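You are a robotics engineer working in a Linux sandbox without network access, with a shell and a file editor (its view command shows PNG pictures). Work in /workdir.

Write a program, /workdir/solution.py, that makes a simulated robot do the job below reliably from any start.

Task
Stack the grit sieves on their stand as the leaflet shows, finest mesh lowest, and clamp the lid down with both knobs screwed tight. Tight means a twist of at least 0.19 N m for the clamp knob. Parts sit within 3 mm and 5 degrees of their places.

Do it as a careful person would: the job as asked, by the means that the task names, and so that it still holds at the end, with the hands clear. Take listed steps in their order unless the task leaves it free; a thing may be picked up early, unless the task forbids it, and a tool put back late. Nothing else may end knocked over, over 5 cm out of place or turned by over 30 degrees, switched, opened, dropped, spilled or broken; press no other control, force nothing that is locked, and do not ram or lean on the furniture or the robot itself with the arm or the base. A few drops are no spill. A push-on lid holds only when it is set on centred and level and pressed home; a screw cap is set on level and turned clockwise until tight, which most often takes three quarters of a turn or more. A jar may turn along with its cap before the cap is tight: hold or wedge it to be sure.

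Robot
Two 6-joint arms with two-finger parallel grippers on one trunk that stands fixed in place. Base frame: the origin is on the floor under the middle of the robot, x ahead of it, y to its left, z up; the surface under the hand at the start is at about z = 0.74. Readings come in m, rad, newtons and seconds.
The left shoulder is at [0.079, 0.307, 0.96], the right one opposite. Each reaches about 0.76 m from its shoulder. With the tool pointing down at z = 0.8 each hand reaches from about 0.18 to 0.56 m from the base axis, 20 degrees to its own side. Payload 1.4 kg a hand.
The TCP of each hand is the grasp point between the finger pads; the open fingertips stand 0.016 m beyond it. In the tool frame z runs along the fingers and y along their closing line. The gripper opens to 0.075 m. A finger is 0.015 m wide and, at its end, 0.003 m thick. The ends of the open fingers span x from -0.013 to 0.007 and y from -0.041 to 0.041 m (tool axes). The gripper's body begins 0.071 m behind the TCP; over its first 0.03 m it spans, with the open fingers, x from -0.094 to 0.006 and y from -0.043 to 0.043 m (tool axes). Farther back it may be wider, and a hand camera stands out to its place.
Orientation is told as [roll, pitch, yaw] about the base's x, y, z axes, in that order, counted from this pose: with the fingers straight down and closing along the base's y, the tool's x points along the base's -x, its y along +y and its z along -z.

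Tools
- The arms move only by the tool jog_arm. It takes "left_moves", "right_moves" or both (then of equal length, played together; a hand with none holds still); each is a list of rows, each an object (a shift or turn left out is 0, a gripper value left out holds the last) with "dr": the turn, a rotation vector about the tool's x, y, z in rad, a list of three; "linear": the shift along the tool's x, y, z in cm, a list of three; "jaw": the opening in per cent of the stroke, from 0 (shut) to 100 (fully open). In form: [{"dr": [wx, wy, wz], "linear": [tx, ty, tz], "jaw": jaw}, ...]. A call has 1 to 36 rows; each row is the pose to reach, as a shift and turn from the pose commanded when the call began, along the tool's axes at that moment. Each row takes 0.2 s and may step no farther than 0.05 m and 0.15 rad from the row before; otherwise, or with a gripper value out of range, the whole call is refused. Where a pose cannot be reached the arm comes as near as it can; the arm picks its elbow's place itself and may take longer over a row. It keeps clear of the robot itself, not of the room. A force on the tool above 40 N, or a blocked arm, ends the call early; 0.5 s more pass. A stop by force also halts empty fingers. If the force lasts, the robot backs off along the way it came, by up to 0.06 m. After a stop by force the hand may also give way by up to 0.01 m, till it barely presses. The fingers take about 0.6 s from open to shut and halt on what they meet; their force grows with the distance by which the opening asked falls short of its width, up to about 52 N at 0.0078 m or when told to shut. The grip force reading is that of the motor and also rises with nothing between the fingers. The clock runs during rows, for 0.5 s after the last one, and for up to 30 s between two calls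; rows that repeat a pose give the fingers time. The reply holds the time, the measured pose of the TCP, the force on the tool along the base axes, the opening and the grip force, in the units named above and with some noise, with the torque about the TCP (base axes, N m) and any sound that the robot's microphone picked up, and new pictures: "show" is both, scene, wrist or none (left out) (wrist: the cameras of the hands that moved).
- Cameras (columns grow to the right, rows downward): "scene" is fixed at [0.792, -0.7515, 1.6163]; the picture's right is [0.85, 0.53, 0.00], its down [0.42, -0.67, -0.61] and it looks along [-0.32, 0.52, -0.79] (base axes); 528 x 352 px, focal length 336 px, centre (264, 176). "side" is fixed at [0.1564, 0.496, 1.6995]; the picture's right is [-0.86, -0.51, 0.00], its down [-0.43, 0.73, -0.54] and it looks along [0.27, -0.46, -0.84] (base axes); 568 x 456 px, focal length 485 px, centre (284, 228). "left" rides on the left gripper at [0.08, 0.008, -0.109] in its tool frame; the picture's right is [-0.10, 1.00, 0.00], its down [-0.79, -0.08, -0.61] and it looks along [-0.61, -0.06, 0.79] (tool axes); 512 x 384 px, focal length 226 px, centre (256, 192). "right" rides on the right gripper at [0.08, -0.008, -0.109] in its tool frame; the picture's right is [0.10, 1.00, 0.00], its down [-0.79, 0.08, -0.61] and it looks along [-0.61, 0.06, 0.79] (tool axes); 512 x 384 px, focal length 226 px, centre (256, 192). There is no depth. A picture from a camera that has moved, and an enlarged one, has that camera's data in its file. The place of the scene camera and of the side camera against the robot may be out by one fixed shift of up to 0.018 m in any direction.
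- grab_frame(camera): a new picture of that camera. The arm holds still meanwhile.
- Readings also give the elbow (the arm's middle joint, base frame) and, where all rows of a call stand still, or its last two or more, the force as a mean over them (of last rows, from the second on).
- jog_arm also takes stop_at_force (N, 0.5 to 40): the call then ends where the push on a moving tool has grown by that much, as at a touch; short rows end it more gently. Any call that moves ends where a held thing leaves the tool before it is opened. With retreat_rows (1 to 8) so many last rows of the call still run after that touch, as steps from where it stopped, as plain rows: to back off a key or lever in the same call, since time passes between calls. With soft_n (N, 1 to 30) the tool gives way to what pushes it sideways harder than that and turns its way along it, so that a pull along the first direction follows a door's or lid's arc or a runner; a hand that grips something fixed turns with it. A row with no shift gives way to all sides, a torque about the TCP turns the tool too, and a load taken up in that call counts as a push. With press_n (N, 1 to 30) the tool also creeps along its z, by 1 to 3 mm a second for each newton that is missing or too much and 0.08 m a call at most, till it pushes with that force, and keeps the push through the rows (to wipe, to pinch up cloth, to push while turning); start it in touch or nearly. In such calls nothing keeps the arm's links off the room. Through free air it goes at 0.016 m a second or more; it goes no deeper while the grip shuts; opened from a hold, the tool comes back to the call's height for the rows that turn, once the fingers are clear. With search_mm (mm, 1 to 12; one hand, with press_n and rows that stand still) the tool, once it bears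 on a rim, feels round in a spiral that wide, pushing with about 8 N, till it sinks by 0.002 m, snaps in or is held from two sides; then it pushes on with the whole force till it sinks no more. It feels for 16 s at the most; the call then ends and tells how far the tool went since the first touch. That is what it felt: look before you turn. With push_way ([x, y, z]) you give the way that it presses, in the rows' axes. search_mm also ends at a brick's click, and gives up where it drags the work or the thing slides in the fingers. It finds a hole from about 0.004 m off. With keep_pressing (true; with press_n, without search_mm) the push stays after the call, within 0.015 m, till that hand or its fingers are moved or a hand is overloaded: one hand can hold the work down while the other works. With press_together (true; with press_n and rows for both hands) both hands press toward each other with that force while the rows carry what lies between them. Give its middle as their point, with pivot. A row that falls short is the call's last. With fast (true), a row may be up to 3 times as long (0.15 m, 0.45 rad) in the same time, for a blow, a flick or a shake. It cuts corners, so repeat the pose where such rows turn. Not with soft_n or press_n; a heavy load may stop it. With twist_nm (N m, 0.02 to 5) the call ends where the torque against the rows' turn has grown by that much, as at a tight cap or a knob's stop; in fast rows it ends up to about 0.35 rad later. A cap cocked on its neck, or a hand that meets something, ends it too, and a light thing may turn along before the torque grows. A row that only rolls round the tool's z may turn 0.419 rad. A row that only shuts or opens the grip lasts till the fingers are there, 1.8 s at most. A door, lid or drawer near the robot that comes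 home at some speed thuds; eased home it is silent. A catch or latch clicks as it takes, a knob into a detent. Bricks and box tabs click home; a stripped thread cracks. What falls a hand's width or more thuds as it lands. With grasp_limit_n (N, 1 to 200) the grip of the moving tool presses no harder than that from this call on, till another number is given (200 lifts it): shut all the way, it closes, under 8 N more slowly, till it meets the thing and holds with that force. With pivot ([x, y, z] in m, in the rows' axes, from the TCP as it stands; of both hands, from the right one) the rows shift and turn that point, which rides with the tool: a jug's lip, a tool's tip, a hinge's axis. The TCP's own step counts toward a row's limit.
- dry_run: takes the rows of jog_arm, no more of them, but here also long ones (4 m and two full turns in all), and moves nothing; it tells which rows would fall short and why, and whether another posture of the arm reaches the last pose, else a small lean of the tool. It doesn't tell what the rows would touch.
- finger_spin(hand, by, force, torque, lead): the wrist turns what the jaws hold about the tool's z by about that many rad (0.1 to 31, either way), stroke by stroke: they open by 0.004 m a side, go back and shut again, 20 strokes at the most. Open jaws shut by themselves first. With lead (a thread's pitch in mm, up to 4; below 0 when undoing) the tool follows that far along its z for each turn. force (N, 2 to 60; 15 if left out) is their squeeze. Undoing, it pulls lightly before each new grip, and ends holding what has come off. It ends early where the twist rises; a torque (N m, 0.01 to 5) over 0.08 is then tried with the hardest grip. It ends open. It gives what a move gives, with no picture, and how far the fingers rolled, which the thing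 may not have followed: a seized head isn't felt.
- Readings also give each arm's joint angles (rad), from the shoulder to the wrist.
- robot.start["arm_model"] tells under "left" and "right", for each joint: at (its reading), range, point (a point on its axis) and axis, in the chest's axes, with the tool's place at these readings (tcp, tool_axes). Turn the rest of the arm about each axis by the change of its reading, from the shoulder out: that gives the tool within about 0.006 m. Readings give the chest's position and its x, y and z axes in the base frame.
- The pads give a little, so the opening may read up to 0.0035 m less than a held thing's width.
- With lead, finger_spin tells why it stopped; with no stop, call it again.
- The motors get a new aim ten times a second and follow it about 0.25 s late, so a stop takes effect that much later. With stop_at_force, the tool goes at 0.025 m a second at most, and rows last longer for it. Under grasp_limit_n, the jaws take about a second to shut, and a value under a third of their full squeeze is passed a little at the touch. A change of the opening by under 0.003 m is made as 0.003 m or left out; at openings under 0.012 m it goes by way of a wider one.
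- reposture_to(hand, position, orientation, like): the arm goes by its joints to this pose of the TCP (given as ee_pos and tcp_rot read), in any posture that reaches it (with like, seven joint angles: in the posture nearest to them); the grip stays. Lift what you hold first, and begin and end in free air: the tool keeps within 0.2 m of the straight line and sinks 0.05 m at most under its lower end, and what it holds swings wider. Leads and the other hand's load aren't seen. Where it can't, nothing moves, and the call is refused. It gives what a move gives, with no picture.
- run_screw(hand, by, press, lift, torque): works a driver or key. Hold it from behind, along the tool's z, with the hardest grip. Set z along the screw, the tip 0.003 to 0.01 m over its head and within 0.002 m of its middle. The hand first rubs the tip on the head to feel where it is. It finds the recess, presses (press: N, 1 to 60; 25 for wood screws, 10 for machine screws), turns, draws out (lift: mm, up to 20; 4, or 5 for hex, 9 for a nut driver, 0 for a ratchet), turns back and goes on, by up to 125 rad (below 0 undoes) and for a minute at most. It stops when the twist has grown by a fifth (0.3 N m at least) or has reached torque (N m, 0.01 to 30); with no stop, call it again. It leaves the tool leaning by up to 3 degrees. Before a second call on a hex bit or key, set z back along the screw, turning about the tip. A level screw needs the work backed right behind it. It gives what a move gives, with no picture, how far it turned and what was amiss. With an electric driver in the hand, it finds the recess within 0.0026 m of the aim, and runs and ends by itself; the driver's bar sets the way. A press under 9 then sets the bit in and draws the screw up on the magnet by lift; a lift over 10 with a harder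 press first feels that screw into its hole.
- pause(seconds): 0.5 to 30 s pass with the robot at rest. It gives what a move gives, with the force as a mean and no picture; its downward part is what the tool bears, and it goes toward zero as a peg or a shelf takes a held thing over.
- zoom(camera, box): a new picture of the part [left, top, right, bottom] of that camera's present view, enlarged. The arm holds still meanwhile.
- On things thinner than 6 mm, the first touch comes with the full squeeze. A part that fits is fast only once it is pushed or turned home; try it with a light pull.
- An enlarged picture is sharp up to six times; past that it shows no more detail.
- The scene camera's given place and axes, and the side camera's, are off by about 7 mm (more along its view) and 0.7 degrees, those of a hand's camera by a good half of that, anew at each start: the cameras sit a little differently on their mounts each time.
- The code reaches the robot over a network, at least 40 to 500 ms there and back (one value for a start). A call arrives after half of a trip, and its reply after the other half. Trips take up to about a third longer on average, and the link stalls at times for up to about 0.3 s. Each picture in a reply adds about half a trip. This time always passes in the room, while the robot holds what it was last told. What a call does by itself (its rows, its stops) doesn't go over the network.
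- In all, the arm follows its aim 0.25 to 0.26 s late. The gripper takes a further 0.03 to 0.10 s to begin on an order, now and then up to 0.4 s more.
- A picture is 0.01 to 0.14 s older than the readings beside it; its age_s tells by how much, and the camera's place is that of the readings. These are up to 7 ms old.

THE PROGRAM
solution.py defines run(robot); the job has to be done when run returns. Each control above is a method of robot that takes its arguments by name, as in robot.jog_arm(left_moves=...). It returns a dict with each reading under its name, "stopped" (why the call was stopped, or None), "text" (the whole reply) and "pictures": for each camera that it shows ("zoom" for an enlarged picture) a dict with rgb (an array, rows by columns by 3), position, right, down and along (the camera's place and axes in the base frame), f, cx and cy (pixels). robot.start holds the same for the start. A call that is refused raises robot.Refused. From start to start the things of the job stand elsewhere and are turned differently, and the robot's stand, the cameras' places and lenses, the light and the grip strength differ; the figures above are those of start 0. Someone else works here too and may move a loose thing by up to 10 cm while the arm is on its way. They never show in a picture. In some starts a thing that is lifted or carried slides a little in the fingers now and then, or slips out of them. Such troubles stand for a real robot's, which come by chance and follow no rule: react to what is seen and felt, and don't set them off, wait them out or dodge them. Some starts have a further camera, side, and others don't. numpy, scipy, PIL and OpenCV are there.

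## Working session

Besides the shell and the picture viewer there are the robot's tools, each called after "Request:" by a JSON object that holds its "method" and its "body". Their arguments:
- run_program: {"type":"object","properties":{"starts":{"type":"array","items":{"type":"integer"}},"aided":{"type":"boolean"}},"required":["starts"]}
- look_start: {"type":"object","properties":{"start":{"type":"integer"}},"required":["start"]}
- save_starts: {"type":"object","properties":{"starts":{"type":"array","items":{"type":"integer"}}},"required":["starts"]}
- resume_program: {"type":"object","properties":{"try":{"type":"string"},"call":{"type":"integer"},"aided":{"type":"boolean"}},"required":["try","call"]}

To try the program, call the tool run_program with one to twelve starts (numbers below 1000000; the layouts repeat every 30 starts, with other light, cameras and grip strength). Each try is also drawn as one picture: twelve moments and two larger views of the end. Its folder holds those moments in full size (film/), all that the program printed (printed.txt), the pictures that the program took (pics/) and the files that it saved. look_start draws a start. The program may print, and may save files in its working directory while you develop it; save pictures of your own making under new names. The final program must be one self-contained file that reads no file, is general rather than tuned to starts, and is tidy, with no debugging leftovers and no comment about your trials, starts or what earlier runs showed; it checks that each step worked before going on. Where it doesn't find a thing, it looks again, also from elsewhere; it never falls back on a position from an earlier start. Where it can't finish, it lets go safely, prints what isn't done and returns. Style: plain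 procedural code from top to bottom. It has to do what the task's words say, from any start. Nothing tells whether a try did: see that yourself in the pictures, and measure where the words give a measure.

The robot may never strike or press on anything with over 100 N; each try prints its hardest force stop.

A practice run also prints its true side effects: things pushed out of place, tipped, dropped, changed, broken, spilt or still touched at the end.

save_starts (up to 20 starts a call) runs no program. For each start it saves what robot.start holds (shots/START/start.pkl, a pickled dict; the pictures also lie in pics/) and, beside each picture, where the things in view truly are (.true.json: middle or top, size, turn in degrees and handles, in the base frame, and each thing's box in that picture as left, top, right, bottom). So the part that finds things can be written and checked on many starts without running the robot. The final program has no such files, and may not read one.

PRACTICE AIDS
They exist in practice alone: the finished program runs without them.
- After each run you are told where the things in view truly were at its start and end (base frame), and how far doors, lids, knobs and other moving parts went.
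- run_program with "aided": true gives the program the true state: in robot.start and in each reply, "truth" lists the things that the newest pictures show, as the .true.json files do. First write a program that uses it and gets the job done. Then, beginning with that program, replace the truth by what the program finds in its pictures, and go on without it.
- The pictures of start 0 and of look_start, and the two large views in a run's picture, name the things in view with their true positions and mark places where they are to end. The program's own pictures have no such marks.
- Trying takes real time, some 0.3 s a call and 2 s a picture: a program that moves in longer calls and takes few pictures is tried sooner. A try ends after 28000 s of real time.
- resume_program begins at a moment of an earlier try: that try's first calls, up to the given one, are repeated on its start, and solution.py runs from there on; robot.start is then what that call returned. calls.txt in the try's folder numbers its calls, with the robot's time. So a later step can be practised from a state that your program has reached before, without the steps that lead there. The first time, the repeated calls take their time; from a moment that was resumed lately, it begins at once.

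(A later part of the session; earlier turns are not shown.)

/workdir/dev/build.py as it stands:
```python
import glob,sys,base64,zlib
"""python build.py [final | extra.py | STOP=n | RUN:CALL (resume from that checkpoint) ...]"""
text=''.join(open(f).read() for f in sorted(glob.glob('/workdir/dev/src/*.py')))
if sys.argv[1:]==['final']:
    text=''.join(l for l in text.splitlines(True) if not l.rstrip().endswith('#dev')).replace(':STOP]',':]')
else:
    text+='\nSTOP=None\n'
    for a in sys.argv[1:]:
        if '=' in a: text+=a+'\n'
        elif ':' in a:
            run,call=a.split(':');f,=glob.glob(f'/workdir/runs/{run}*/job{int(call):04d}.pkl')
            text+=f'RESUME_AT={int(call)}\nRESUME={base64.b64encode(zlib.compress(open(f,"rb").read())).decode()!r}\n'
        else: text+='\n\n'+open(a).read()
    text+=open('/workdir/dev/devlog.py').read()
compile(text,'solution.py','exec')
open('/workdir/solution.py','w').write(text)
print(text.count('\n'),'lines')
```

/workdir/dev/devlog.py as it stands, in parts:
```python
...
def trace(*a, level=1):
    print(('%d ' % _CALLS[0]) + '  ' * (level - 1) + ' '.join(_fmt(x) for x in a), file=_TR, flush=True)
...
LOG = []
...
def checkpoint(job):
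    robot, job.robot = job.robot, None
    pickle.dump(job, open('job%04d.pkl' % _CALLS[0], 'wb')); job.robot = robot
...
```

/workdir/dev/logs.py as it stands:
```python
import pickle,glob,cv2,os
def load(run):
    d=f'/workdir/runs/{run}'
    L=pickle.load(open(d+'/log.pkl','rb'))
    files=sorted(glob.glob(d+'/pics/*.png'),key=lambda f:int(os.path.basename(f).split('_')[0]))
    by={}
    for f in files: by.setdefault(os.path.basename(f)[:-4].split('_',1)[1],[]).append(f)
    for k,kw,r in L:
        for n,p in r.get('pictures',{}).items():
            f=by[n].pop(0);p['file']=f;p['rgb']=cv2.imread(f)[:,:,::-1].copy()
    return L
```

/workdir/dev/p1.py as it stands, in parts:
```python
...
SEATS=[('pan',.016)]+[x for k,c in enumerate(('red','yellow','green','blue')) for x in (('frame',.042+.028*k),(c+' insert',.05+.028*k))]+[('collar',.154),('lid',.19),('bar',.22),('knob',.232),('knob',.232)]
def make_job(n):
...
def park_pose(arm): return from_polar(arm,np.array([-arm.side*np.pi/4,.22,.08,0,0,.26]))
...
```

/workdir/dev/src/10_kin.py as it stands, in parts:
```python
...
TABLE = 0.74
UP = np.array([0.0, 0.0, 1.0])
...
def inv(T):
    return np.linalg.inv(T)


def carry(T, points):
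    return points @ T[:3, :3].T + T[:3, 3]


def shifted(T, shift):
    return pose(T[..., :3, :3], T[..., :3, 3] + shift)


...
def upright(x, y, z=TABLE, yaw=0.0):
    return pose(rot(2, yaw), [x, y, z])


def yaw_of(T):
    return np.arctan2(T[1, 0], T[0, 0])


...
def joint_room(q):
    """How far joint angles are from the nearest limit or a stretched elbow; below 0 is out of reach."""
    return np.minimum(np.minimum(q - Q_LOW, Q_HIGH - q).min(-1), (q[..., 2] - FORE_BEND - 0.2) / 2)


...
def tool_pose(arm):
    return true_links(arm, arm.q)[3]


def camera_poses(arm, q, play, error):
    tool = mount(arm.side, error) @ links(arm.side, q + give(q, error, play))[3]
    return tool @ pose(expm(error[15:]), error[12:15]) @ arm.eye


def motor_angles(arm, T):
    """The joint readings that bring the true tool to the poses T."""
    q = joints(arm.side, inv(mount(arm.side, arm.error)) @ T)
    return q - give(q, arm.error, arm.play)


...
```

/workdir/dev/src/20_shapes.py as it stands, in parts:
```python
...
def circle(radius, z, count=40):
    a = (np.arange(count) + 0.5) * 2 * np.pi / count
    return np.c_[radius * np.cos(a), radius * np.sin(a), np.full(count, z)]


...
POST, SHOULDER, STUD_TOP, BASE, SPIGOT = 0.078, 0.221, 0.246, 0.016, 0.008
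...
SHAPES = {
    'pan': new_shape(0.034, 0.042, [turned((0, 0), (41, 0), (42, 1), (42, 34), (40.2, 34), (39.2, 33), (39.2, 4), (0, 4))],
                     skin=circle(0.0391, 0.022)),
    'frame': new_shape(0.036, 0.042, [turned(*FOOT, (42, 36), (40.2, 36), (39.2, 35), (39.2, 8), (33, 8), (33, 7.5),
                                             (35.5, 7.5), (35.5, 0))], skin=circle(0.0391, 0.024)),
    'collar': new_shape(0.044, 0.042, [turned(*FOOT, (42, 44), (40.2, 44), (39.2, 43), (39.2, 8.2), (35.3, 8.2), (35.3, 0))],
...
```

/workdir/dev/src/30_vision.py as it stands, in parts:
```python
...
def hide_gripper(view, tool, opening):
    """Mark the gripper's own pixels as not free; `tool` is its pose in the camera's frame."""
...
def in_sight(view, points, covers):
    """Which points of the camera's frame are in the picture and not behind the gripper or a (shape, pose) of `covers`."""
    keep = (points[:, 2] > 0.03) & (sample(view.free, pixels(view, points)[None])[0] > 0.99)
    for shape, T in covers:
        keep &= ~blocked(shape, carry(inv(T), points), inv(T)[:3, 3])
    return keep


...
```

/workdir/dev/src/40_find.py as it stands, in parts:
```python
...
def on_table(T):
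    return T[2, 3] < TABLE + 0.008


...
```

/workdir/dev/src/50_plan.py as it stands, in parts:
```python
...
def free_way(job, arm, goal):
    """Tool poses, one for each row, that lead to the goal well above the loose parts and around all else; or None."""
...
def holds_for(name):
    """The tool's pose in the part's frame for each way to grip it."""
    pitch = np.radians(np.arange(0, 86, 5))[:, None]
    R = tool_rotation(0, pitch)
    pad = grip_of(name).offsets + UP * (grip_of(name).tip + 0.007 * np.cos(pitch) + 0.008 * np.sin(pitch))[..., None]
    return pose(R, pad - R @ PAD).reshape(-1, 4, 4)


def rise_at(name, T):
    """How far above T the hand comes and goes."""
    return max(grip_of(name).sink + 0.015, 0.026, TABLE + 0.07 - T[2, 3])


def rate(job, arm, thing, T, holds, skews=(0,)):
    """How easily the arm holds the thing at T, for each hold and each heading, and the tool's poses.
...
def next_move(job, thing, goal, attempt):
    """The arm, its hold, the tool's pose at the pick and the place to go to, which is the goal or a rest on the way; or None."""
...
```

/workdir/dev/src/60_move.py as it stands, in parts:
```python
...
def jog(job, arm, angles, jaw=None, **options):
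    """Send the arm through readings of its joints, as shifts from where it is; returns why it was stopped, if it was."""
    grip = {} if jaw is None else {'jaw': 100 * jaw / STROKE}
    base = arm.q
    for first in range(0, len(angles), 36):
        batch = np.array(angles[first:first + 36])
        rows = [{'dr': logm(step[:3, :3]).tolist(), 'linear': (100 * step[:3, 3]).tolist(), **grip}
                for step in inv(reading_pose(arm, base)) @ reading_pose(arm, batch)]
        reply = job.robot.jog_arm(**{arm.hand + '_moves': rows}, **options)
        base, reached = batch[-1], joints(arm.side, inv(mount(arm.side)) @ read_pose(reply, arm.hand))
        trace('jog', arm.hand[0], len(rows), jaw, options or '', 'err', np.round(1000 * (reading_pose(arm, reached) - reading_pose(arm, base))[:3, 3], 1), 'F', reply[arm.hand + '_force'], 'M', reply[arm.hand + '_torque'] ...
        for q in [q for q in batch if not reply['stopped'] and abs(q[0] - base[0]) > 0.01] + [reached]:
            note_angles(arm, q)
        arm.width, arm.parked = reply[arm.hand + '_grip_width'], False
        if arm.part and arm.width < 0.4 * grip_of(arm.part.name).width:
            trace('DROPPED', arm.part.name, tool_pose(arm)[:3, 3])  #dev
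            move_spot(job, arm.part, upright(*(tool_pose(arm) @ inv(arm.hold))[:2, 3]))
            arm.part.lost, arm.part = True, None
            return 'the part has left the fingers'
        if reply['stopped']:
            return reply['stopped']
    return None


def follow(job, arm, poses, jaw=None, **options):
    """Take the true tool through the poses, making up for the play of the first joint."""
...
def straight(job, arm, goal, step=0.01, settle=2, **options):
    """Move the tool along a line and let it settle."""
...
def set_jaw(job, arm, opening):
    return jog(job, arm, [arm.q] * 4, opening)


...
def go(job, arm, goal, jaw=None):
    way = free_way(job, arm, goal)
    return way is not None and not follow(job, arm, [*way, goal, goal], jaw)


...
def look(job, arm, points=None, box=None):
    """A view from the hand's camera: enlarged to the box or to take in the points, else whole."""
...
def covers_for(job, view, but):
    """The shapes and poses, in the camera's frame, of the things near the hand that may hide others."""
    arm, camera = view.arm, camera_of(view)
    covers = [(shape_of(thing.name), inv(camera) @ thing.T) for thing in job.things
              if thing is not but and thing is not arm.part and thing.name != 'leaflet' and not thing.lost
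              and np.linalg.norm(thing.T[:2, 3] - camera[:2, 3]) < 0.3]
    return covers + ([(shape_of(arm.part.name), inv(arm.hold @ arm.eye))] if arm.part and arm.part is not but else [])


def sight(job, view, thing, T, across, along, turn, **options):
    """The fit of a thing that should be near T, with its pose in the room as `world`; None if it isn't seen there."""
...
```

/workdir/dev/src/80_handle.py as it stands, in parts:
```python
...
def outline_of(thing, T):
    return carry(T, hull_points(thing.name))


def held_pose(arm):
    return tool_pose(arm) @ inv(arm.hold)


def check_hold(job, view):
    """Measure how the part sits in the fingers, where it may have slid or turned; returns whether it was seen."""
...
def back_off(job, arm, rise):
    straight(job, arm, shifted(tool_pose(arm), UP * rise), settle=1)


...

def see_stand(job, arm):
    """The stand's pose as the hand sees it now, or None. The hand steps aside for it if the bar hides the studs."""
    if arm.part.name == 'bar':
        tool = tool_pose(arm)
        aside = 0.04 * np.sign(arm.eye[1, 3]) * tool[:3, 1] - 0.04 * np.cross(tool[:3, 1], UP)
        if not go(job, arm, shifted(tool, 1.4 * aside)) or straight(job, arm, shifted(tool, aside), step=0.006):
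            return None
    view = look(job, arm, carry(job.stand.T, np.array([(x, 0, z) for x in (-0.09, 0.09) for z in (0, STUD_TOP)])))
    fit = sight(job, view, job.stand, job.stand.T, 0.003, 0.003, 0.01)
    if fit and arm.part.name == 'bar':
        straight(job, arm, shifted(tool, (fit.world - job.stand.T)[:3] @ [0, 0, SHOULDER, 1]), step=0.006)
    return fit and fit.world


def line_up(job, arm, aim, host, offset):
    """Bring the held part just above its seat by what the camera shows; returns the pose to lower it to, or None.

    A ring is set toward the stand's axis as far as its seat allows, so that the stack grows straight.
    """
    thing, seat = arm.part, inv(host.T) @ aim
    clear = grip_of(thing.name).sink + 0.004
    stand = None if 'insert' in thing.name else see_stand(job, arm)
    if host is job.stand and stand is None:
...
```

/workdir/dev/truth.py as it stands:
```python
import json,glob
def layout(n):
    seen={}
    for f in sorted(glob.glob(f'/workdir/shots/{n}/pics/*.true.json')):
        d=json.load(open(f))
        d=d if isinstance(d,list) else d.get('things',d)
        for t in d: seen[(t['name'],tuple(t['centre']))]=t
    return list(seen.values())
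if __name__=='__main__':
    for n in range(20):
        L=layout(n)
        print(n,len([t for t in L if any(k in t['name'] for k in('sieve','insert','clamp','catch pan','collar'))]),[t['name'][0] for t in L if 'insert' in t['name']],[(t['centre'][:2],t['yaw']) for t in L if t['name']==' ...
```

```bash
cd /workdir/dev && python - <<'EOF'
from lib import *
L=pickle.load(open('../runs/015_start0/log.pkl','rb'))
for i in (483-458,484-458):
    print(L[i][2]['text'][:900]); print([np.round(r['linear'],1).tolist() for r in L[i][1]['right_moves']]);print([np.round(r['dr'],2).tolist() for r in L[i][1]['right_moves']])
EOF
python - <<'EOF'
import cv2,glob,numpy as np
fs=['v0485_6','v0495_11','v0499_15','v0502_17','v0514_22','v0515_25','v0518_26','v0518_28','v0507_19']
ims=[cv2.imread(f'/workdir/runs/015_start0/{f}.jpg') for f in fs]
ims=[cv2.resize(i,(512,384)) for i in ims]
cv2.imwrite('/tmp/m.png',np.vstack([np.hstack(ims[i:i+3]) for i in (0,3,6)]))
EOF
```

```text
time_s: 900.2
left_ee_pos: [0.2211, 0.455, 1.0421]
left_tcp_rot: [0.003, -0.269, 0.822]
left_force: [0.1, -0.7, 0.1]
left_torque: [0.02, 0.03, -0.03]
left_grip_width: 0.0222
left_grip_force: 0.1
left_joint angles: [-0.763, -0.23, 0.0, 1.766, 1.339, 1.588, 0.056]
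left_elbow: [0.0309, 0.272, 1.2169]
right_ee_pos: [0.4959, -0.1107, 1.0182]
right_tcp_rot: [-0.019, -0.658, 1.597]
right_force: [1.0, -0.9, 0.3]
right_torque: [0.03, -0.02, -0.02]
right_grip_width: 0.0229
right_grip_force: 52.0
right_joint angles: [0.274, 0.775, 0.0, 0.627, 1.531, 0.942, -1.248]
right_elbow: [0.257, -0.244, 1.149]
right hand out of reach, approached as far as the arm can: row 5 (row 5: joint 4 at its end (1 is at the shoulder); short by 0.009 m and 0.017 rad)
right joints allow a turn about the tool's z of: [0.0, -0.698]
chest position: [-0.0001, 0.0001, 0.9599]
chest axes: [[1.0, 0.0, 0.0], [0.0, 1.0, 0.0], [0.0
[[1.0, -1.3, -0.7], [1.9, -2.5, -1.4], [2.4, -3.1, -1.8], [2.9, -3.7, -2.1], [3.3, -4.2, -2.5], [3.6, -4.5, -2.7], [4.3, -4.7, -2.9], [5.1, -4.9, -3.1], [5.1, -4.9, -3.1], [5.1, -4.9, -3.1]]
[[0.0, 0.0, 0.0], [0.0, 0.0, 0.0], [-0.0, 0.0, 0.0], [-0.0, 0.0, 0.0], [-0.0, 0.01, 0.0], [-0.0, 0.01, 0.0], [-0.0, 0.01, 0.0], [-0.0, 0.01, 0.0], [-0.0, 0.01, 0.0], [-0.0, 0.01, 0.0]]
time_s: 901.5
left_ee_pos: [0.2211, 0.455, 1.0421]
left_tcp_rot: [0.003, -0.269, 0.822]
left_force: [0.1, -0.4, 0.2]
left_torque: [0.02, 0.02, -0.01]
left_grip_width: 0.0222
left_grip_force: 0.1
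left_joint angles: [-0.763, -0.23, 0.0, 1.766, 1.339, 1.588, 0.056]
left_elbow: [0.0309, 0.272, 1.2169]
right_ee_pos: [0.4994, -0.1156, 1.0187]
right_tcp_rot: [-0.028, -0.661, 1.599]
right_force: [-0.7, 0.2, -1.3]
right_torque: [0.03, -0.02, 0.03]
right_grip_width: 0.0229
right_grip_force: 52.3
right_joint angles: [0.262, 0.778, 0.0, 0.621, 1.531, 0.939, -1.258]
right_elbow: [0.2582, -0.2471, 1.1478]
right hand out of reach, approached as far as the arm can: row 2 (row 2: joint 4 at its end (1 is at the shoulder); short by 0.005 m and 0.017 rad)
right joints allow a turn about the tool's z of: [0.0, -0.698]
chest position: [-0.0001, 0.0001, 0.9599]
chest axes: [[1.0, 0.0, 0.0], [0.0, 1.0, 0.0], [
[[0.3, -0.3, -0.4], [0.4, -0.6, -0.6], [0.4, -0.6, -0.6], [0.4, -0.6, -0.6]]
[[-0.0, 0.0, 0.0], [-0.01, 0.0, -0.0], [-0.01, 0.0, -0.0], [-0.01, 0.0, -0.0]]
```

View /tmp/m.png

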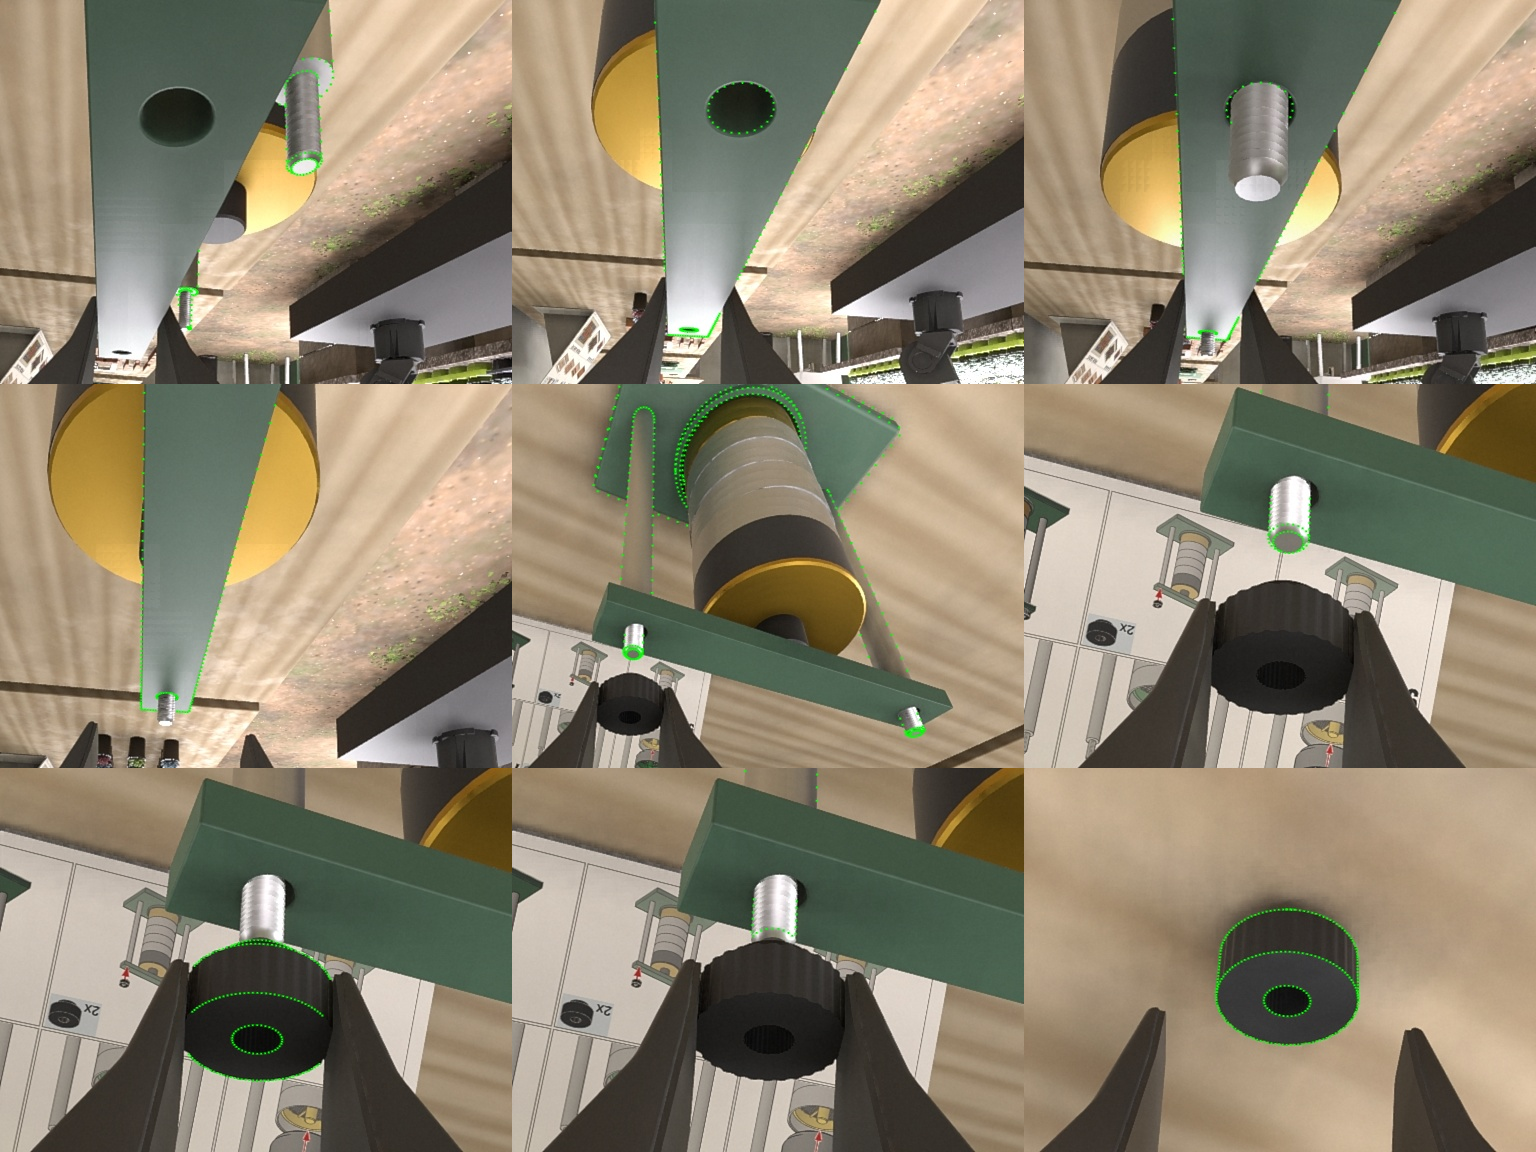

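```bash
cd /workdir/dev
cat > x5.py <<'EOF'
def assemble(job):
    arm = job.arms[1]
    z0 = held_pose(arm)[2, 3] - TABLE
    trace('start z', 1000 * z0)
    for k in range(10):
        st = straight(job, arm, shifted(tool_pose(arm), -UP * 0.0025), stop_at_force=8)
        trace('z', 1000 * (held_pose(arm)[:3, 3] - UP * TABLE), LOG[-1][2]['right_force'])
        if st or LOG[-1][2]['right_force'][2] > 4: break
    check_hold(job, look(job, arm, outline_of(arm.part, held_pose(arm))))
    trace('z', 1000 * (held_pose(arm)[:3, 3] - UP * TABLE))
    T = held_pose(arm)
    turns = np.radians(np.arange(-180, 180, 7.5))
    q = motor_angles(arm, T @ upright(0, 0, 0, turns) @ arm.hold)
    trace('room', np.round(joint_room(q), 2))
    checkpoint(job)
    raise SystemError('x')
EOF
python build.py x5.py 015:518; ls ../runs/015_start0/job*; tail -2 ../runs/015_start0/calls.txt
```

```text
1477 lines
../runs/015_start0/job0458.pkl
../runs/015_start0/job0467.pkl
../runs/015_start0/job0502.pkl
../runs/015_start0/job0518.pkl
517 956.5 s jog_arm
518 956.9 s zoom
```

Request:
{"method": "resume_program", "body": {"try": "015_start0", "call": 518, "aided": true}}

```text
start 0: the program ran to its end; ended at 958 s after 1 calls; force stops 0; side effects: none; picture: runs/016_start0/film.png
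truly, at the start (base frame, m): sieve stand middle [0.46, -0.093, 0.863], turned -88.0 degrees; catch pan middle [0.406, 0.072, 0.757], turned -90.0 degrees; sieve frame middle [0.612, -0.028, 0.758], turned -87.0 degrees; red mesh insert middle [0.544, -0.282, 0.752], turned 84.0 degrees; sieve frame middle [0.613, 0.168, 0.758], turned 44.0 degrees; yellow mesh insert middle [0.353, -0.45, 0.752], turned 171.0 degrees; sieve frame middle [0.602, 0.314, 0.758], turned -63.0 degrees; green mesh insert middle [0.418, -0.265, 0.752], turned -100.0 degrees; sieve frame middle [0.396, 0.216, 0.758], turned 94.0 degrees; blue mesh insert middle [0.485, -0.412, 0.752], turned -91.0 degrees; filling collar middle [0.435, 0.42, 0.762], turned -5.0 degrees; sieve lid middle [0.6, -0.593, 0.755], turned 14.0 degrees; clamp bar middle [0.312, -0.134, 0.746], turned 83.0 degrees; clamp knob middle [0.301, -0.288, 0.747], turned 163.0 degrees; clamp knob middle [0.461, -0.519, 0.747], turned 54.0 degrees; small blue echeveria middle [0.386, 0.771, 0.77], turned -90.0 degrees
truly, at the end (base frame, m): sieve stand middle [0.46, -0.093, 0.863], turned -88.0 degrees; catch pan middle [0.46, -0.092, 0.773], turned -113.0 degrees; sieve frame middle [0.46, -0.091, 0.8], turned -112.0 degrees; sieve frame middle [0.46, -0.091, 0.828], turned 0.0 degrees; sieve frame middle [0.461, -0.09, 0.884], turned -122.0 degrees; sieve frame middle [0.46, -0.09, 0.856], turned 72.0 degrees; filling collar middle [0.461, -0.091, 0.916], turned -76.0 degrees; sieve lid middle [0.46, -0.091, 0.945], turned 87.0 degrees; clamp bar middle [0.307, -0.133, 0.746], turned 78.0 degrees; clamp knob middle [0.301, -0.288, 0.747], turned 163.0 degrees; clamp knob middle [0.461, -0.519, 0.747], turned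 54.0 degrees; leaflet middle [0.79, -0.184, 0.873], turned -86.0 degrees
Traceback (most recent call last):
  File "solution.py", line 1465, in run
    try: _run(Spy(robot))
         ~~~~^^^^^^^^^^^^
  File "solution.py", line 1396, in run
    trouble = assemble(job)
  File "solution.py", line 1413, in assemble
    check_hold(job, look(job, arm, outline_of(arm.part, held_pose(arm))))
                                   ~~~~~~~~~~^^^^^^^^^^^^^^^^^^^^^^^^^^
  File "solution.py", line 1174, in outline_of
    return carry(T, hull_points(thing.name))
                                ^^^^^^^^^^
AttributeError: 'NoneType' object has no attribute 'name'
```

```bash
cd /workdir && cut -c1-330 runs/016*/trace.txt | grep -v '^  '
```

```text
518 start z 250.5
519   jog r 3 None {'stop_at_force': 8} err [-17.6 15.8 20.2] F [0.6 0.4 0.5] M [-0.04 0.03 0] w 0 
519 DROPPED knob [0.438 -0.154 1.0]
519 z [443.6 -151.9 268.2] [0.6 0.4 0.5]
519 Traceback (most recent call last):
AttributeError: 'NoneType' object has no attribute 'name'

519 real time 45.4 cpu 0.37
```

```bash
cd /workdir/dev && python - <<'EOF'
def sub(f,a,b):
    s=open(f).read(); assert s.count(a)==1,(f,a,s.count(a))
    open(f,'w').write(s.replace(a,b))
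f='src/60_move.py'
sub(f,"    way = free_way(job, arm, goal)\n","    way = free_way(job, arm, goal) if joint_room(motor_angles(arm, goal)) > 0 else None\n")
sub(f,"inv(arm.hold @ arm.eye))] if","inv(camera) @ held_pose(arm))] if")
sub(f,"""        if reply['stopped']:
            return reply['stopped']
""","""        if reply['stopped'] or abs(reached - base).max() > 0.06:
            return reply['stopped'] or 'the arm fell short'
""")
f='src/80_handle.py'
s=open(f).read()
a=s.index('def see_stand(');b=s.index('def line_up(')
s=s[:a]+'''def step_aside(job, arm):
    """The shortest shift of the hand from which the held bar leaves both studs in sight, or None."""
    tool = tool_pose(arm)
    view = Record(f=arm.lens.f, centre=arm.lens.centre, free=np.ones(arm.lens.size[::-1].astype(int), np.float32))
    hide_gripper(view, inv(arm.eye), arm.width)
    tips = carry(job.stand.T, np.vstack([circle(0.007, z, 8) + [x, 0, 0] for x in (-POST, POST) for z in (0.235, STUD_TOP)]))
    shifts = [side * tool[:3, 1] + back * np.cross(UP, tool[:3, 1]) + up * UP
              for side in np.arange(-0.08, 0.081, 0.01) for back in np.arange(-0.02, 0.061, 0.01) for up in (0, 0.02, 0.04)]
    for shift in sorted(shifts, key=np.linalg.norm):
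        seen = in_sight(view, carry(inv(shifted(tool, shift) @ arm.eye), tips), [(SHAPES['bar'], inv(arm.hold @ arm.eye))])
        if seen.all() and joint_room(motor_angles(arm, shifted(tool, 1.25 * shift))) > 0.02:
            return shift
    return None


def see_stand(job, arm):
    """The stand's pose as the hand sees it now, or None. With the bar it looks from aside, on its way in."""
    tool = tool_pose(arm)
    shift = step_aside(job, arm) if arm.part.name == 'bar' else None
    trace('aside', shift)  #dev
    if shift is not None:
        if not go(job, arm, shifted(tool, 1.25 * shift)) or straight(job, arm, shifted(tool, shift), step=0.004):
            return None
    view = look(job, arm, carry(job.stand.T, np.array([(x, 0, z) for x in (-0.09, 0.09) for z in (0, STUD_TOP)])))
    fit = sight(job, view, job.stand, job.stand.T, 0.003, 0.003, 0.01)
    if fit and shift is not None:
        straight(job, arm, shifted(tool, (fit.world - job.stand.T)[:3] @ [0, 0, SHOULDER, 1]), step=0.006)
    return fit and fit.world


'''+s[b:]
s=s.replace('''def held_pose(arm):
    return tool_pose(arm) @ inv(arm.hold)


''','')
open(f,'w').write(s)
sub('src/10_kin.py','def camera_poses(','''def held_pose(arm):
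    return tool_pose(arm) @ inv(arm.hold)


def camera_poses(''')
EOF
cat > p4.py <<'EOF'
from p1 import *
import lib
for n in eval(sys.argv[1]):
    job=make_job(n)
    for a in job.arms: a.q=motor_angles(a,park_pose(a))
    for name,z in SEATS[:-3]:
        th=[t for t in job.things if t.name==name and on_table(t.T)][0];th.T=job.stand.T@upright(0,0,z)
    line=f'{n:2d}';kn=0
    for name,z in SEATS[-3:]:
        dx=0
        if name=='knob': dx=(-POST,POST)[kn];kn+=1
        goal=job.stand.T@upright(dx,0,z)
        th=min([t for t in job.things if t.name==name and on_table(t.T)],key=lambda t:np.linalg.norm(t.T[:2,3]-goal[:2,3]))
        for k in range(4):
            m=next_move(job,th,goal,0)
            if m is None: line+=' NONE';break
            th.T=m.place
            if m.place is goal:
                arm=m.arm;e,tools=rate(job,arm,th,goal,m.hold[None])
                line+=f' | {name} {arm.hand[0]} p%d'%round(np.degrees(np.arccos(-m.hold[2,2])))
                if name=='bar':
                    arm.q=motor_angles(arm,shifted(tools[0,e.argmax()],UP*rise_at(name,goal)));arm.hold=m.hold;arm.width=.023
                    sh=step_aside(job,arm);line+=' off %d aside '%(1000*m.hold[0,3])+str(None if sh is None else np.round(1000*sh).astype(int))
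                else:
                    line+=' range %d'%(7.5*(e>-np.inf).sum())
                    best=[(7.5*(rate(job,a,th,goal,h[None])[0]>-np.inf).sum(),a.hand[0],round(np.degrees(np.arccos(-h[2,2])))) for a in job.arms for h in holds_for('knob')]
                    line+=' best %d %s%d'%max(best)
                break
        th.T=goal
    print(line,flush=True)
EOF
export OMP_NUM_THREADS=1; python p4.py "range(20)"
```

```text
 0 | bar r p40 off 11 aside [-39 -31   0] | knob r p30 range 105 best 142 l85 | knob r p20 range 120 best 150 r55
 1 | bar r p20 off -5 aside [-28  46  20] | knob r p15 range 142 best 157 r50 | knob r p35 range 75 best 120 r70
 2 NONE | knob r p25 range 97 best 142 r45 | knob r p20 range 105 best 150 r70
 3 | bar r p40 off -68 aside [-26  30  20] | knob l p45 range 75 best 112 l80 | knob l p35 range 90 best 142 r85
 4 | bar r p20 off -5 aside [-20  50  20] | knob r p30 range 105 best 135 r45 | knob r p40 range 157 best 165 r35
 5 | bar l p20 off 14 aside [-36 -53  20] | knob r p35 range 97 best 180 l5 | knob l p20 range 90 best 142 l40
 6 | bar l p40 off -8 aside [-41   6   0] | knob l p35 range 135 best 150 l70 | knob r p30 range 75 best 142 r85
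 7 | bar r p45 off -28 aside [-30  -9  20] | knob r p45 range 45 best 150 l65 | knob r p30 range 112 best 142 r85
 8 | bar r p40 off -68 aside [-36  17  20] | knob l p25 range 97 best 142 l65 | knob r p35 range 67 best 142 r85
 9 | bar l p45 off -28 aside [-30   9  20] | knob l p20 range 127 best 150 l60 | knob r p40 range 82 best 142 r85
10 | bar l p30 off 32 aside [-70 -12   0] | knob l p35 range 75 best 112 r85 | knob l p15 range 135 best 150 l65
11 | bar l p45 off 11 aside [-32  28   0] | knob l p20 range 105 best 150 l75 | knob r p40 range 90 best 135 r85
12 | bar r p45 off -48 aside [-25  16  20] | knob l p30 range 112 best 142 r85 | knob l p40 range 112 best 135 l70
13 | bar l p45 off 11 aside [-40  30   0] | knob l p45 range 142 best 142 l85 | knob r p40 range 82 best 142 r85
14 | bar r p30 off 32 aside [-64  30   0] | knob r p40 range 90 best 112 r70 | knob r p15 range 135 best 150 r65
15 | bar l p80 off -69 aside [0 0 0] | knob l p40 range 60 best 135 l85 | knob r p45 range 75 best 142 r85
16 | bar l p45 off 11 aside [-40  30   0] | knob l p35 range 135 best 142 l85 | knob l p35 range 90 best 142 r85
17 | bar r p45 off -93 aside [ -2 -10  40] | knob l p20 range 97 best 142 l80 | knob r p40 range 75 best 142 r85
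18 | bar r p65 off -49 aside [0 0 0] | knob l p40 range 75 best 135 l85 | knob r p40 range 82 best 142 r85
19 | bar r p20 off -5 aside [-13  52  20] | knob r p10 range 172 best 172 r15 | knob r p25 range 90 best 135 r40
```

```bash
cd /workdir/dev && cat > x5.py <<'EOF'
def knob_test(job, arm, aim):
    thing = arm.part
    checkpoint(job)
    def rep(tag):
        r = [x for x in LOG if x[0] == 'jog_arm'][-1][2]
        trace(tag, 'p', np.round(1000 * (held_pose(arm) - aim)[:3, 3], 1), 'yaw', np.degrees(yaw_of(held_pose(arm))), 'F', r[arm.hand + '_force'], 'M', r[arm.hand + '_torque'])
        return r[arm.hand + '_force']
    for k in range(9):
        st = straight(job, arm, shifted(tool_pose(arm), -UP * 0.0025), stop_at_force=8)
        if not arm.part: return False
        if rep('lower')[2] > 4 or st: break
    check_hold(job, look(job, arm, outline_of(arm.part, held_pose(arm))))
    rep('seen')
    T = held_pose(arm); T = upright(*T[:3, 3], yaw_of(T))
    arm.part = None; thing.T = T; thing.seated = True
    ease, _ = rate(job, arm, thing, T, arm.hold[None])
    ok = ease[0] > -np.inf
    lo = hi = 0
    while ok[(lo - 1) % 48] and lo > -10: lo -= 1
    while ok[(hi + 1) % 48] and hi < 10: hi += 1
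    lo, hi = np.radians(7.5 * lo), np.radians(7.5 * hi)
    trace('range', np.degrees(lo), np.degrees(hi))
    def arc(a, b, step, **o):
        n = int(abs(b - a) / step) + 1
        return follow(job, arm, [T @ upright(0, 0, 0, t) @ arm.hold for t in list(np.linspace(a, b, n + 1)[1:]) + [b, b]], **o)
    def now(): return yaw_of(inv(T) @ held_pose(arm))
    total = 0
    for stroke in range(40):
        a = now()
        st = arc(a, lo, 0.08, twist_nm=0.25)
        total += a - now(); rep('stroke %d total %.0f' % (stroke, np.degrees(total)))
        if st:
            if sum(t.name == 'knob' and t.seated for t in job.things) == 2:
                break
            for k in range(12):
                if now() - 0.04 < lo - 0.1: break
                a = now(); arc(a, a - 0.04, 0.04); total += a - now(); rep('more total %.0f' % np.degrees(total))
            if k > 6: break
        set_jaw(job, arm, 0.04)
        arc(now(), hi, 0.14)
        fit = sight(job, look(job, arm, outline_of(thing, T)), thing, T, 0.002, 0.002, 0.02)
        if fit:
            trace('knob at', np.round(1000 * (fit.world - aim)[:3, 3], 1))
            T = upright(*fit.world[:3, 3], yaw_of(T))
            straight(job, arm, T @ upright(0, 0, 0, hi) @ arm.hold)
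        set_jaw(job, arm, 0); rep('shut')
    set_jaw(job, arm, 0.04)
    back_off(job, arm, 0.03)
    return True
EOF
python build.py x5.py
```

```text
1524 lines
```

Request:
{"method": "run_program", "body": {"starts": [1,3,4,6,10,19], "aided": true}}

```text
start 1: the program ran to its end; ended at 1373 s after 803 calls; force stops 0; side effects: none; picture: runs/017_start1/film.png
truly, at the start (base frame, m): sieve stand middle [0.504, -0.221, 0.863], turned 9.0 degrees; catch pan middle [0.364, -0.057, 0.757], turned -74.0 degrees; sieve frame middle [0.52, -0.064, 0.758], turned -24.0 degrees; red mesh insert middle [0.451, -0.377, 0.752], turned 23.0 degrees; sieve frame middle [0.44, 0.07, 0.758], turned -103.0 degrees; yellow mesh insert middle [0.308, -0.578, 0.752], turned -81.0 degrees; sieve frame middle [0.468, 0.209, 0.758], turned 141.0 degrees; green mesh insert middle [0.276, -0.208, 0.752], turned 51.0 degrees; sieve frame middle [0.306, 0.072, 0.758], turned -78.0 degrees; blue mesh insert middle [0.498, -0.548, 0.752], turned -136.0 degrees; filling collar middle [0.297, 0.236, 0.762], turned 111.0 degrees; sieve lid middle [0.334, -0.76, 0.755], turned -156.0 degrees; clamp bar middle [0.259, -0.379, 0.746], turned 78.0 degrees; clamp knob middle [0.387, -0.632, 0.747], turned 25.0 degrees; clamp knob middle [0.395, -0.492, 0.747], turned -157.0 degrees; small blue echeveria middle [0.336, 0.621, 0.77], turned -90.0 degrees
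truly, at the end (base frame, m): sieve stand middle [0.504, -0.221, 0.863], turned 9.0 degrees; catch pan middle [0.503, -0.221, 0.773], turned -121.0 degrees; sieve frame middle [0.504, -0.221, 0.8], turned -67.0 degrees; red mesh insert middle [0.505, -0.221, 0.802], turned -29.0 degrees; sieve frame middle [0.504, -0.221, 0.828], turned -153.0 degrees; yellow mesh insert middle [0.504, -0.221, 0.83], turned 85.0 degrees; sieve frame middle [0.504, -0.222, 0.884], turned 138.0 degrees; green mesh insert middle [0.505, -0.221, 0.858], turned -77.0 degrees; sieve frame middle [0.505, -0.222, 0.856], turned -134.0 degrees; blue mesh insert middle [0.505, -0.223, 0.886], turned -16.0 degrees; filling collar middle [0.504, -0.221, 0.916], turned 48.0 degrees; sieve lid middle [0.504, -0.222, 0.945], turned -78.0 degrees; clamp bar middle [0.505, -0.221, 0.967], turned -171.0 degrees; clamp knob middle [0.427, -0.233, 0.98], turned 76.0 degrees; clamp knob middle [0.581, -0.209, 0.981], turned 0.0 degrees; small blue echeveria middle [0.336, 0.621, 0.77], turned -90.0 degrees
The sieves are stacked and clamped.

start 3: the program ran to its end; ended at 1763 s after 922 calls; force stops 0; side effects: none; picture: runs/017_start3/film.png
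truly, at the start (base frame, m): sieve stand middle [0.535, 0.049, 0.863], turned -139.0 degrees; catch pan middle [0.464, 0.227, 0.757], turned -77.0 degrees; sieve frame middle [0.478, 0.399, 0.758], turned 112.0 degrees; red mesh insert middle [0.522, -0.126, 0.752], turned -95.0 degrees; sieve frame middle [0.605, 0.3, 0.758], turned -2.0 degrees; yellow mesh insert middle [0.417, -0.425, 0.752], turned 37.0 degrees; sieve frame middle [0.325, 0.481, 0.758], turned -144.0 degrees; green mesh insert middle [0.295, -0.184, 0.752], turned -145.0 degrees; sieve frame middle [0.304, 0.098, 0.758], turned -145.0 degrees; blue mesh insert middle [0.476, -0.258, 0.752], turned -173.0 degrees; filling collar middle [0.279, 0.339, 0.762], turned 85.0 degrees; sieve lid middle [0.577, -0.417, 0.755], turned 177.0 degrees; clamp bar middle [0.388, 0.048, 0.746], turned -90.0 degrees; clamp knob middle [0.604, -0.124, 0.747], turned -58.0 degrees; clamp knob middle [0.441, -0.113, 0.747], turned 106.0 degrees
truly, at the end (base frame, m): sieve stand middle [0.535, 0.049, 0.863], turned -139.0 degrees; catch pan middle [0.535, 0.049, 0.773], turned -68.0 degrees; sieve frame middle [0.536, 0.048, 0.856], turned 88.0 degrees; red mesh insert middle [0.535, 0.047, 0.802], turned -112.0 degrees; sieve frame middle [0.536, 0.048, 0.828], turned 17.0 degrees; sieve frame middle [0.535, 0.048, 0.884], turned -176.0 degrees; green mesh insert middle [0.535, 0.047, 0.858], turned -111.0 degrees; sieve frame middle [0.535, 0.048, 0.8], turned -92.0 degrees; blue mesh insert middle [0.535, 0.048, 0.886], turned -117.0 degrees; filling collar middle [0.535, 0.048, 0.916], turned 115.0 degrees; sieve lid middle [0.535, 0.049, 0.945], turned -135.0 degrees; clamp bar middle [0.534, 0.048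, 0.967], turned -139.0 degrees; clamp knob middle [0.498, -0.239, 0.747], turned 136.0 degrees; clamp knob middle [0.476, -0.002, 0.98], turned 107.0 degrees
The sieves are stacked and clamped.

start 4: the program ran to its end; ended at 1630 s after 843 calls; force stops 0; side effects: sieve nut on the floor; picture: runs/017_start4/film.png
truly, at the start (base frame, m): sieve stand middle [0.471, -0.285, 0.863], turned -180.0 degrees; catch pan middle [0.423, -0.126, 0.757], turned -86.0 degrees; sieve frame middle [0.543, -0.122, 0.758], turned 31.0 degrees; red mesh insert middle [0.421, -0.418, 0.752], turned 8.0 degrees; sieve frame middle [0.585, 0.025, 0.758], turned 4.0 degrees; yellow mesh insert middle [0.35, -0.517, 0.752], turned -89.0 degrees; sieve frame middle [0.619, 0.184, 0.758], turned 24.0 degrees; green mesh insert middle [0.413, -0.747, 0.752], turned 178.0 degrees; sieve frame middle [0.372, 0.056, 0.758], turned 8.0 degrees; blue mesh insert middle [0.533, -0.495, 0.752], turned 62.0 degrees; filling collar middle [0.385, 0.186, 0.762], turned -140.0 degrees; sieve lid middle [0.514, -0.774, 0.755], turned -7.0 degrees; clamp bar middle [0.297, -0.237, 0.746], turned -71.0 degrees; clamp knob middle [0.561, -0.678, 0.747], turned 10.0 degrees; clamp knob middle [0.44, -0.638, 0.747], turned -137.0 degrees; small blue echeveria middle [0.386, 0.571, 0.77], turned -90.0 degrees
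truly, at the end (base frame, m): 
The sieves are stacked and clamped.

start 6: the program ran to its end; ended at 530 s after 270 calls; force stops 0; side effects: none; picture: runs/017_start6/film.png
truly, at the start (base frame, m): sieve stand middle [0.477, 0.054, 0.863], turned -85.0 degrees; catch pan middle [0.247, 0.158, 0.757], turned -172.0 degrees; sieve frame middle [0.464, 0.225, 0.758], turned -76.0 degrees; red mesh insert middle [0.47, -0.128, 0.752], turned -95.0 degrees; sieve frame middle [0.304, 0.275, 0.758], turned 110.0 degrees; yellow mesh insert middle [0.294, -0.347, 0.752], turned -163.0 degrees; sieve frame middle [0.559, 0.513, 0.758], turned -124.0 degrees; green mesh insert middle [0.365, -0.165, 0.752], turned -178.0 degrees; sieve frame middle [0.455, 0.35, 0.758], turned -176.0 degrees; blue mesh insert middle [0.46, -0.234, 0.752], turned -88.0 degrees; filling collar middle [0.328, 0.465, 0.762], turned -65.0 degrees; sieve lid middle [0.248, -0.142, 0.755], turned -79.0 degrees; clamp bar middle [0.348, 0.074, 0.746], turned -81.0 degrees; clamp knob middle [0.615, -0.301, 0.747], turned -95.0 degrees; clamp knob middle [0.323, -0.24, 0.747], turned -63.0 degrees; leaflet middle [0.707, -0.022, 0.873], turned -102.0 degrees
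truly, at the end (base frame, m): sieve stand middle [0.477, 0.054, 0.863], turned -85.0 degrees; catch pan middle [0.478, 0.053, 0.773], turned -137.0 degrees; sieve frame middle [0.478, 0.053, 0.8], turned -96.0 degrees; red mesh insert middle [0.478, 0.054, 0.802], turned -107.0 degrees; sieve frame middle [0.479, 0.053, 0.828], turned 12.0 degrees; yellow mesh insert middle [0.294, -0.347, 0.752], turned -163.0 degrees; sieve frame middle [0.559, 0.513, 0.758], turned -124.0 degrees; green mesh insert middle [0.365, -0.165, 0.752], turned -178.0 degrees; sieve frame middle [0.455, 0.35, 0.758], turned -176.0 degrees; blue mesh insert middle [0.46, -0.234, 0.752], turned -88.0 degrees; filling collar middle [0.328, 0.465, 0.762], turned -65.0 degrees; sieve lid middle [0.248, -0.142, 0.755], turned -79.0 degrees; clamp bar middle [0.348, 0.074, 0.746], turned -81.0 degrees; clamp knob middle [0.615, -0.301, 0.747], turned -95.0 degrees; clamp knob middle [0.323, -0.24, 0.747], turned -63.0 degrees
Not done: could not seat the yellow insert

start 10: the program ran to its end; ended at 1442 s after 831 calls; force stops 0; side effects: none; picture: runs/017_start10/film.png
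truly, at the start (base frame, m): sieve stand middle [0.488, 0.143, 0.863], turned 145.0 degrees; catch pan middle [0.265, 0.194, 0.757], turned -90.0 degrees; sieve frame middle [0.488, 0.345, 0.758], turned -175.0 degrees; red mesh insert middle [0.441, -0.019, 0.752], turned -89.0 degrees; sieve frame middle [0.255, 0.451, 0.758], turned -7.0 degrees; yellow mesh insert middle [0.253, 0.077, 0.752], turned 94.0 degrees; sieve frame middle [0.318, 0.329, 0.758], turned -7.0 degrees; green mesh insert middle [0.298, -0.238, 0.752], turned 156.0 degrees; sieve frame middle [0.495, 0.475, 0.758], turned -15.0 degrees; blue mesh insert middle [0.43, -0.188, 0.752], turned -131.0 degrees; filling collar middle [0.393, 0.605, 0.762], turned -155.0 degrees; sieve lid middle [0.474, -0.34, 0.755], turned -81.0 degrees; clamp bar middle [0.336, 0.15, 0.746], turned -90.0 degrees; clamp knob middle [0.367, -0.076, 0.747], turned 179.0 degrees; clamp knob middle [0.32, -0.011, 0.747], turned 100.0 degrees; leaflet middle [0.743, 0.153, 0.873], turned -91.0 degrees
truly, at the end (base frame, m): sieve stand middle [0.488, 0.144, 0.863], turned 145.0 degrees; catch pan middle [0.489, 0.143, 0.773], turned -33.0 degrees; sieve frame middle [0.489, 0.143, 0.8], turned 169.0 degrees; red mesh insert middle [0.489, 0.142, 0.802], turned -110.0 degrees; sieve frame middle [0.489, 0.144, 0.884], turned -92.0 degrees; yellow mesh insert middle [0.49, 0.143, 0.83], turned -145.0 degrees; sieve frame middle [0.489, 0.143, 0.828], turned -39.0 degrees; green mesh insert middle [0.489, 0.144, 0.858], turned -89.0 degrees; sieve frame middle [0.489, 0.144, 0.856], turned -47.0 degrees; blue mesh insert middle [0.489, 0.145, 0.886], turned -100.0 degrees; filling collar middle [0.489, 0.144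, 0.916], turned 148.0 degrees; sieve lid middle [0.489, 0.144, 0.945], turned -27.0 degrees; clamp bar middle [0.488, 0.144, 0.967], turned -36.0 degrees; clamp knob middle [0.425, 0.189, 0.98], turned -153.0 degrees; clamp knob middle [0.552, 0.098, 0.98], turned 86.0 degrees
The sieves are stacked and clamped.

start 19: the program ran to its end; ended at 1365 s after 721 calls; force stops 0; side effects: none; picture: runs/017_start19/film.png
truly, at the start (base frame, m): sieve stand middle [0.459, -0.263, 0.863], turned -8.0 degrees; catch pan middle [0.317, 0.059, 0.757], turned 1.0 degrees; sieve frame middle [0.518, -0.109, 0.758], turned -98.0 degrees; red mesh insert middle [0.455, -0.451, 0.752], turned 33.0 degrees; sieve frame middle [0.461, 0.17, 0.758], turned 128.0 degrees; yellow mesh insert middle [0.212, -0.543, 0.752], turned -80.0 degrees; sieve frame middle [0.45, 0.304, 0.758], turned 88.0 degrees; green mesh insert middle [0.219, -0.36, 0.752], turned 13.0 degrees; sieve frame middle [0.204, 0.087, 0.758], turned 161.0 degrees; blue mesh insert middle [0.328, -0.453, 0.752], turned -80.0 degrees; filling collar middle [0.305, 0.296, 0.762], turned 117.0 degrees; sieve lid middle [0.42, -0.671, 0.755], turned -153.0 degrees; clamp bar middle [0.266, -0.206, 0.746], turned -65.0 degrees; clamp knob middle [0.272, -0.672, 0.747], turned -25.0 degrees; clamp knob middle [0.322, -0.616, 0.747], turned 121.0 degrees
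truly, at the end (base frame, m): sieve stand middle [0.459, -0.263, 0.863], turned -8.0 degrees; catch pan middle [0.46, -0.262, 0.773], turned -56.0 degrees; sieve frame middle [0.461, -0.263, 0.8], turned -109.0 degrees; red mesh insert middle [0.461, -0.264, 0.802], turned 131.0 degrees; sieve frame middle [0.461, -0.263, 0.828], turned 100.0 degrees; yellow mesh insert middle [0.462, -0.263, 0.83], turned 41.0 degrees; sieve frame middle [0.46, -0.263, 0.884], turned 24.0 degrees; green mesh insert middle [0.461, -0.263, 0.858], turned 162.0 degrees; sieve frame middle [0.461, -0.263, 0.856], turned 90.0 degrees; blue mesh insert middle [0.461, -0.263, 0.886], turned 9.0 degrees; filling collar middle [0.46, -0.263, 0.916], turned 73.0 degrees; sieve lid middle [0.459, -0.263, 0.945], turned -100.0 degrees; clamp bar middle [0.46, -0.262, 0.967], turned 172.0 degrees; clamp knob middle [0.382, -0.252, 0.98], turned 35.0 degrees; clamp knob middle [0.537, -0.273, 0.98], turned 150.0 degrees; small green haworthia middle [0.361, 0.671, 0.771], turned -90.0 degrees
The sieves are stacked and clamped.
```

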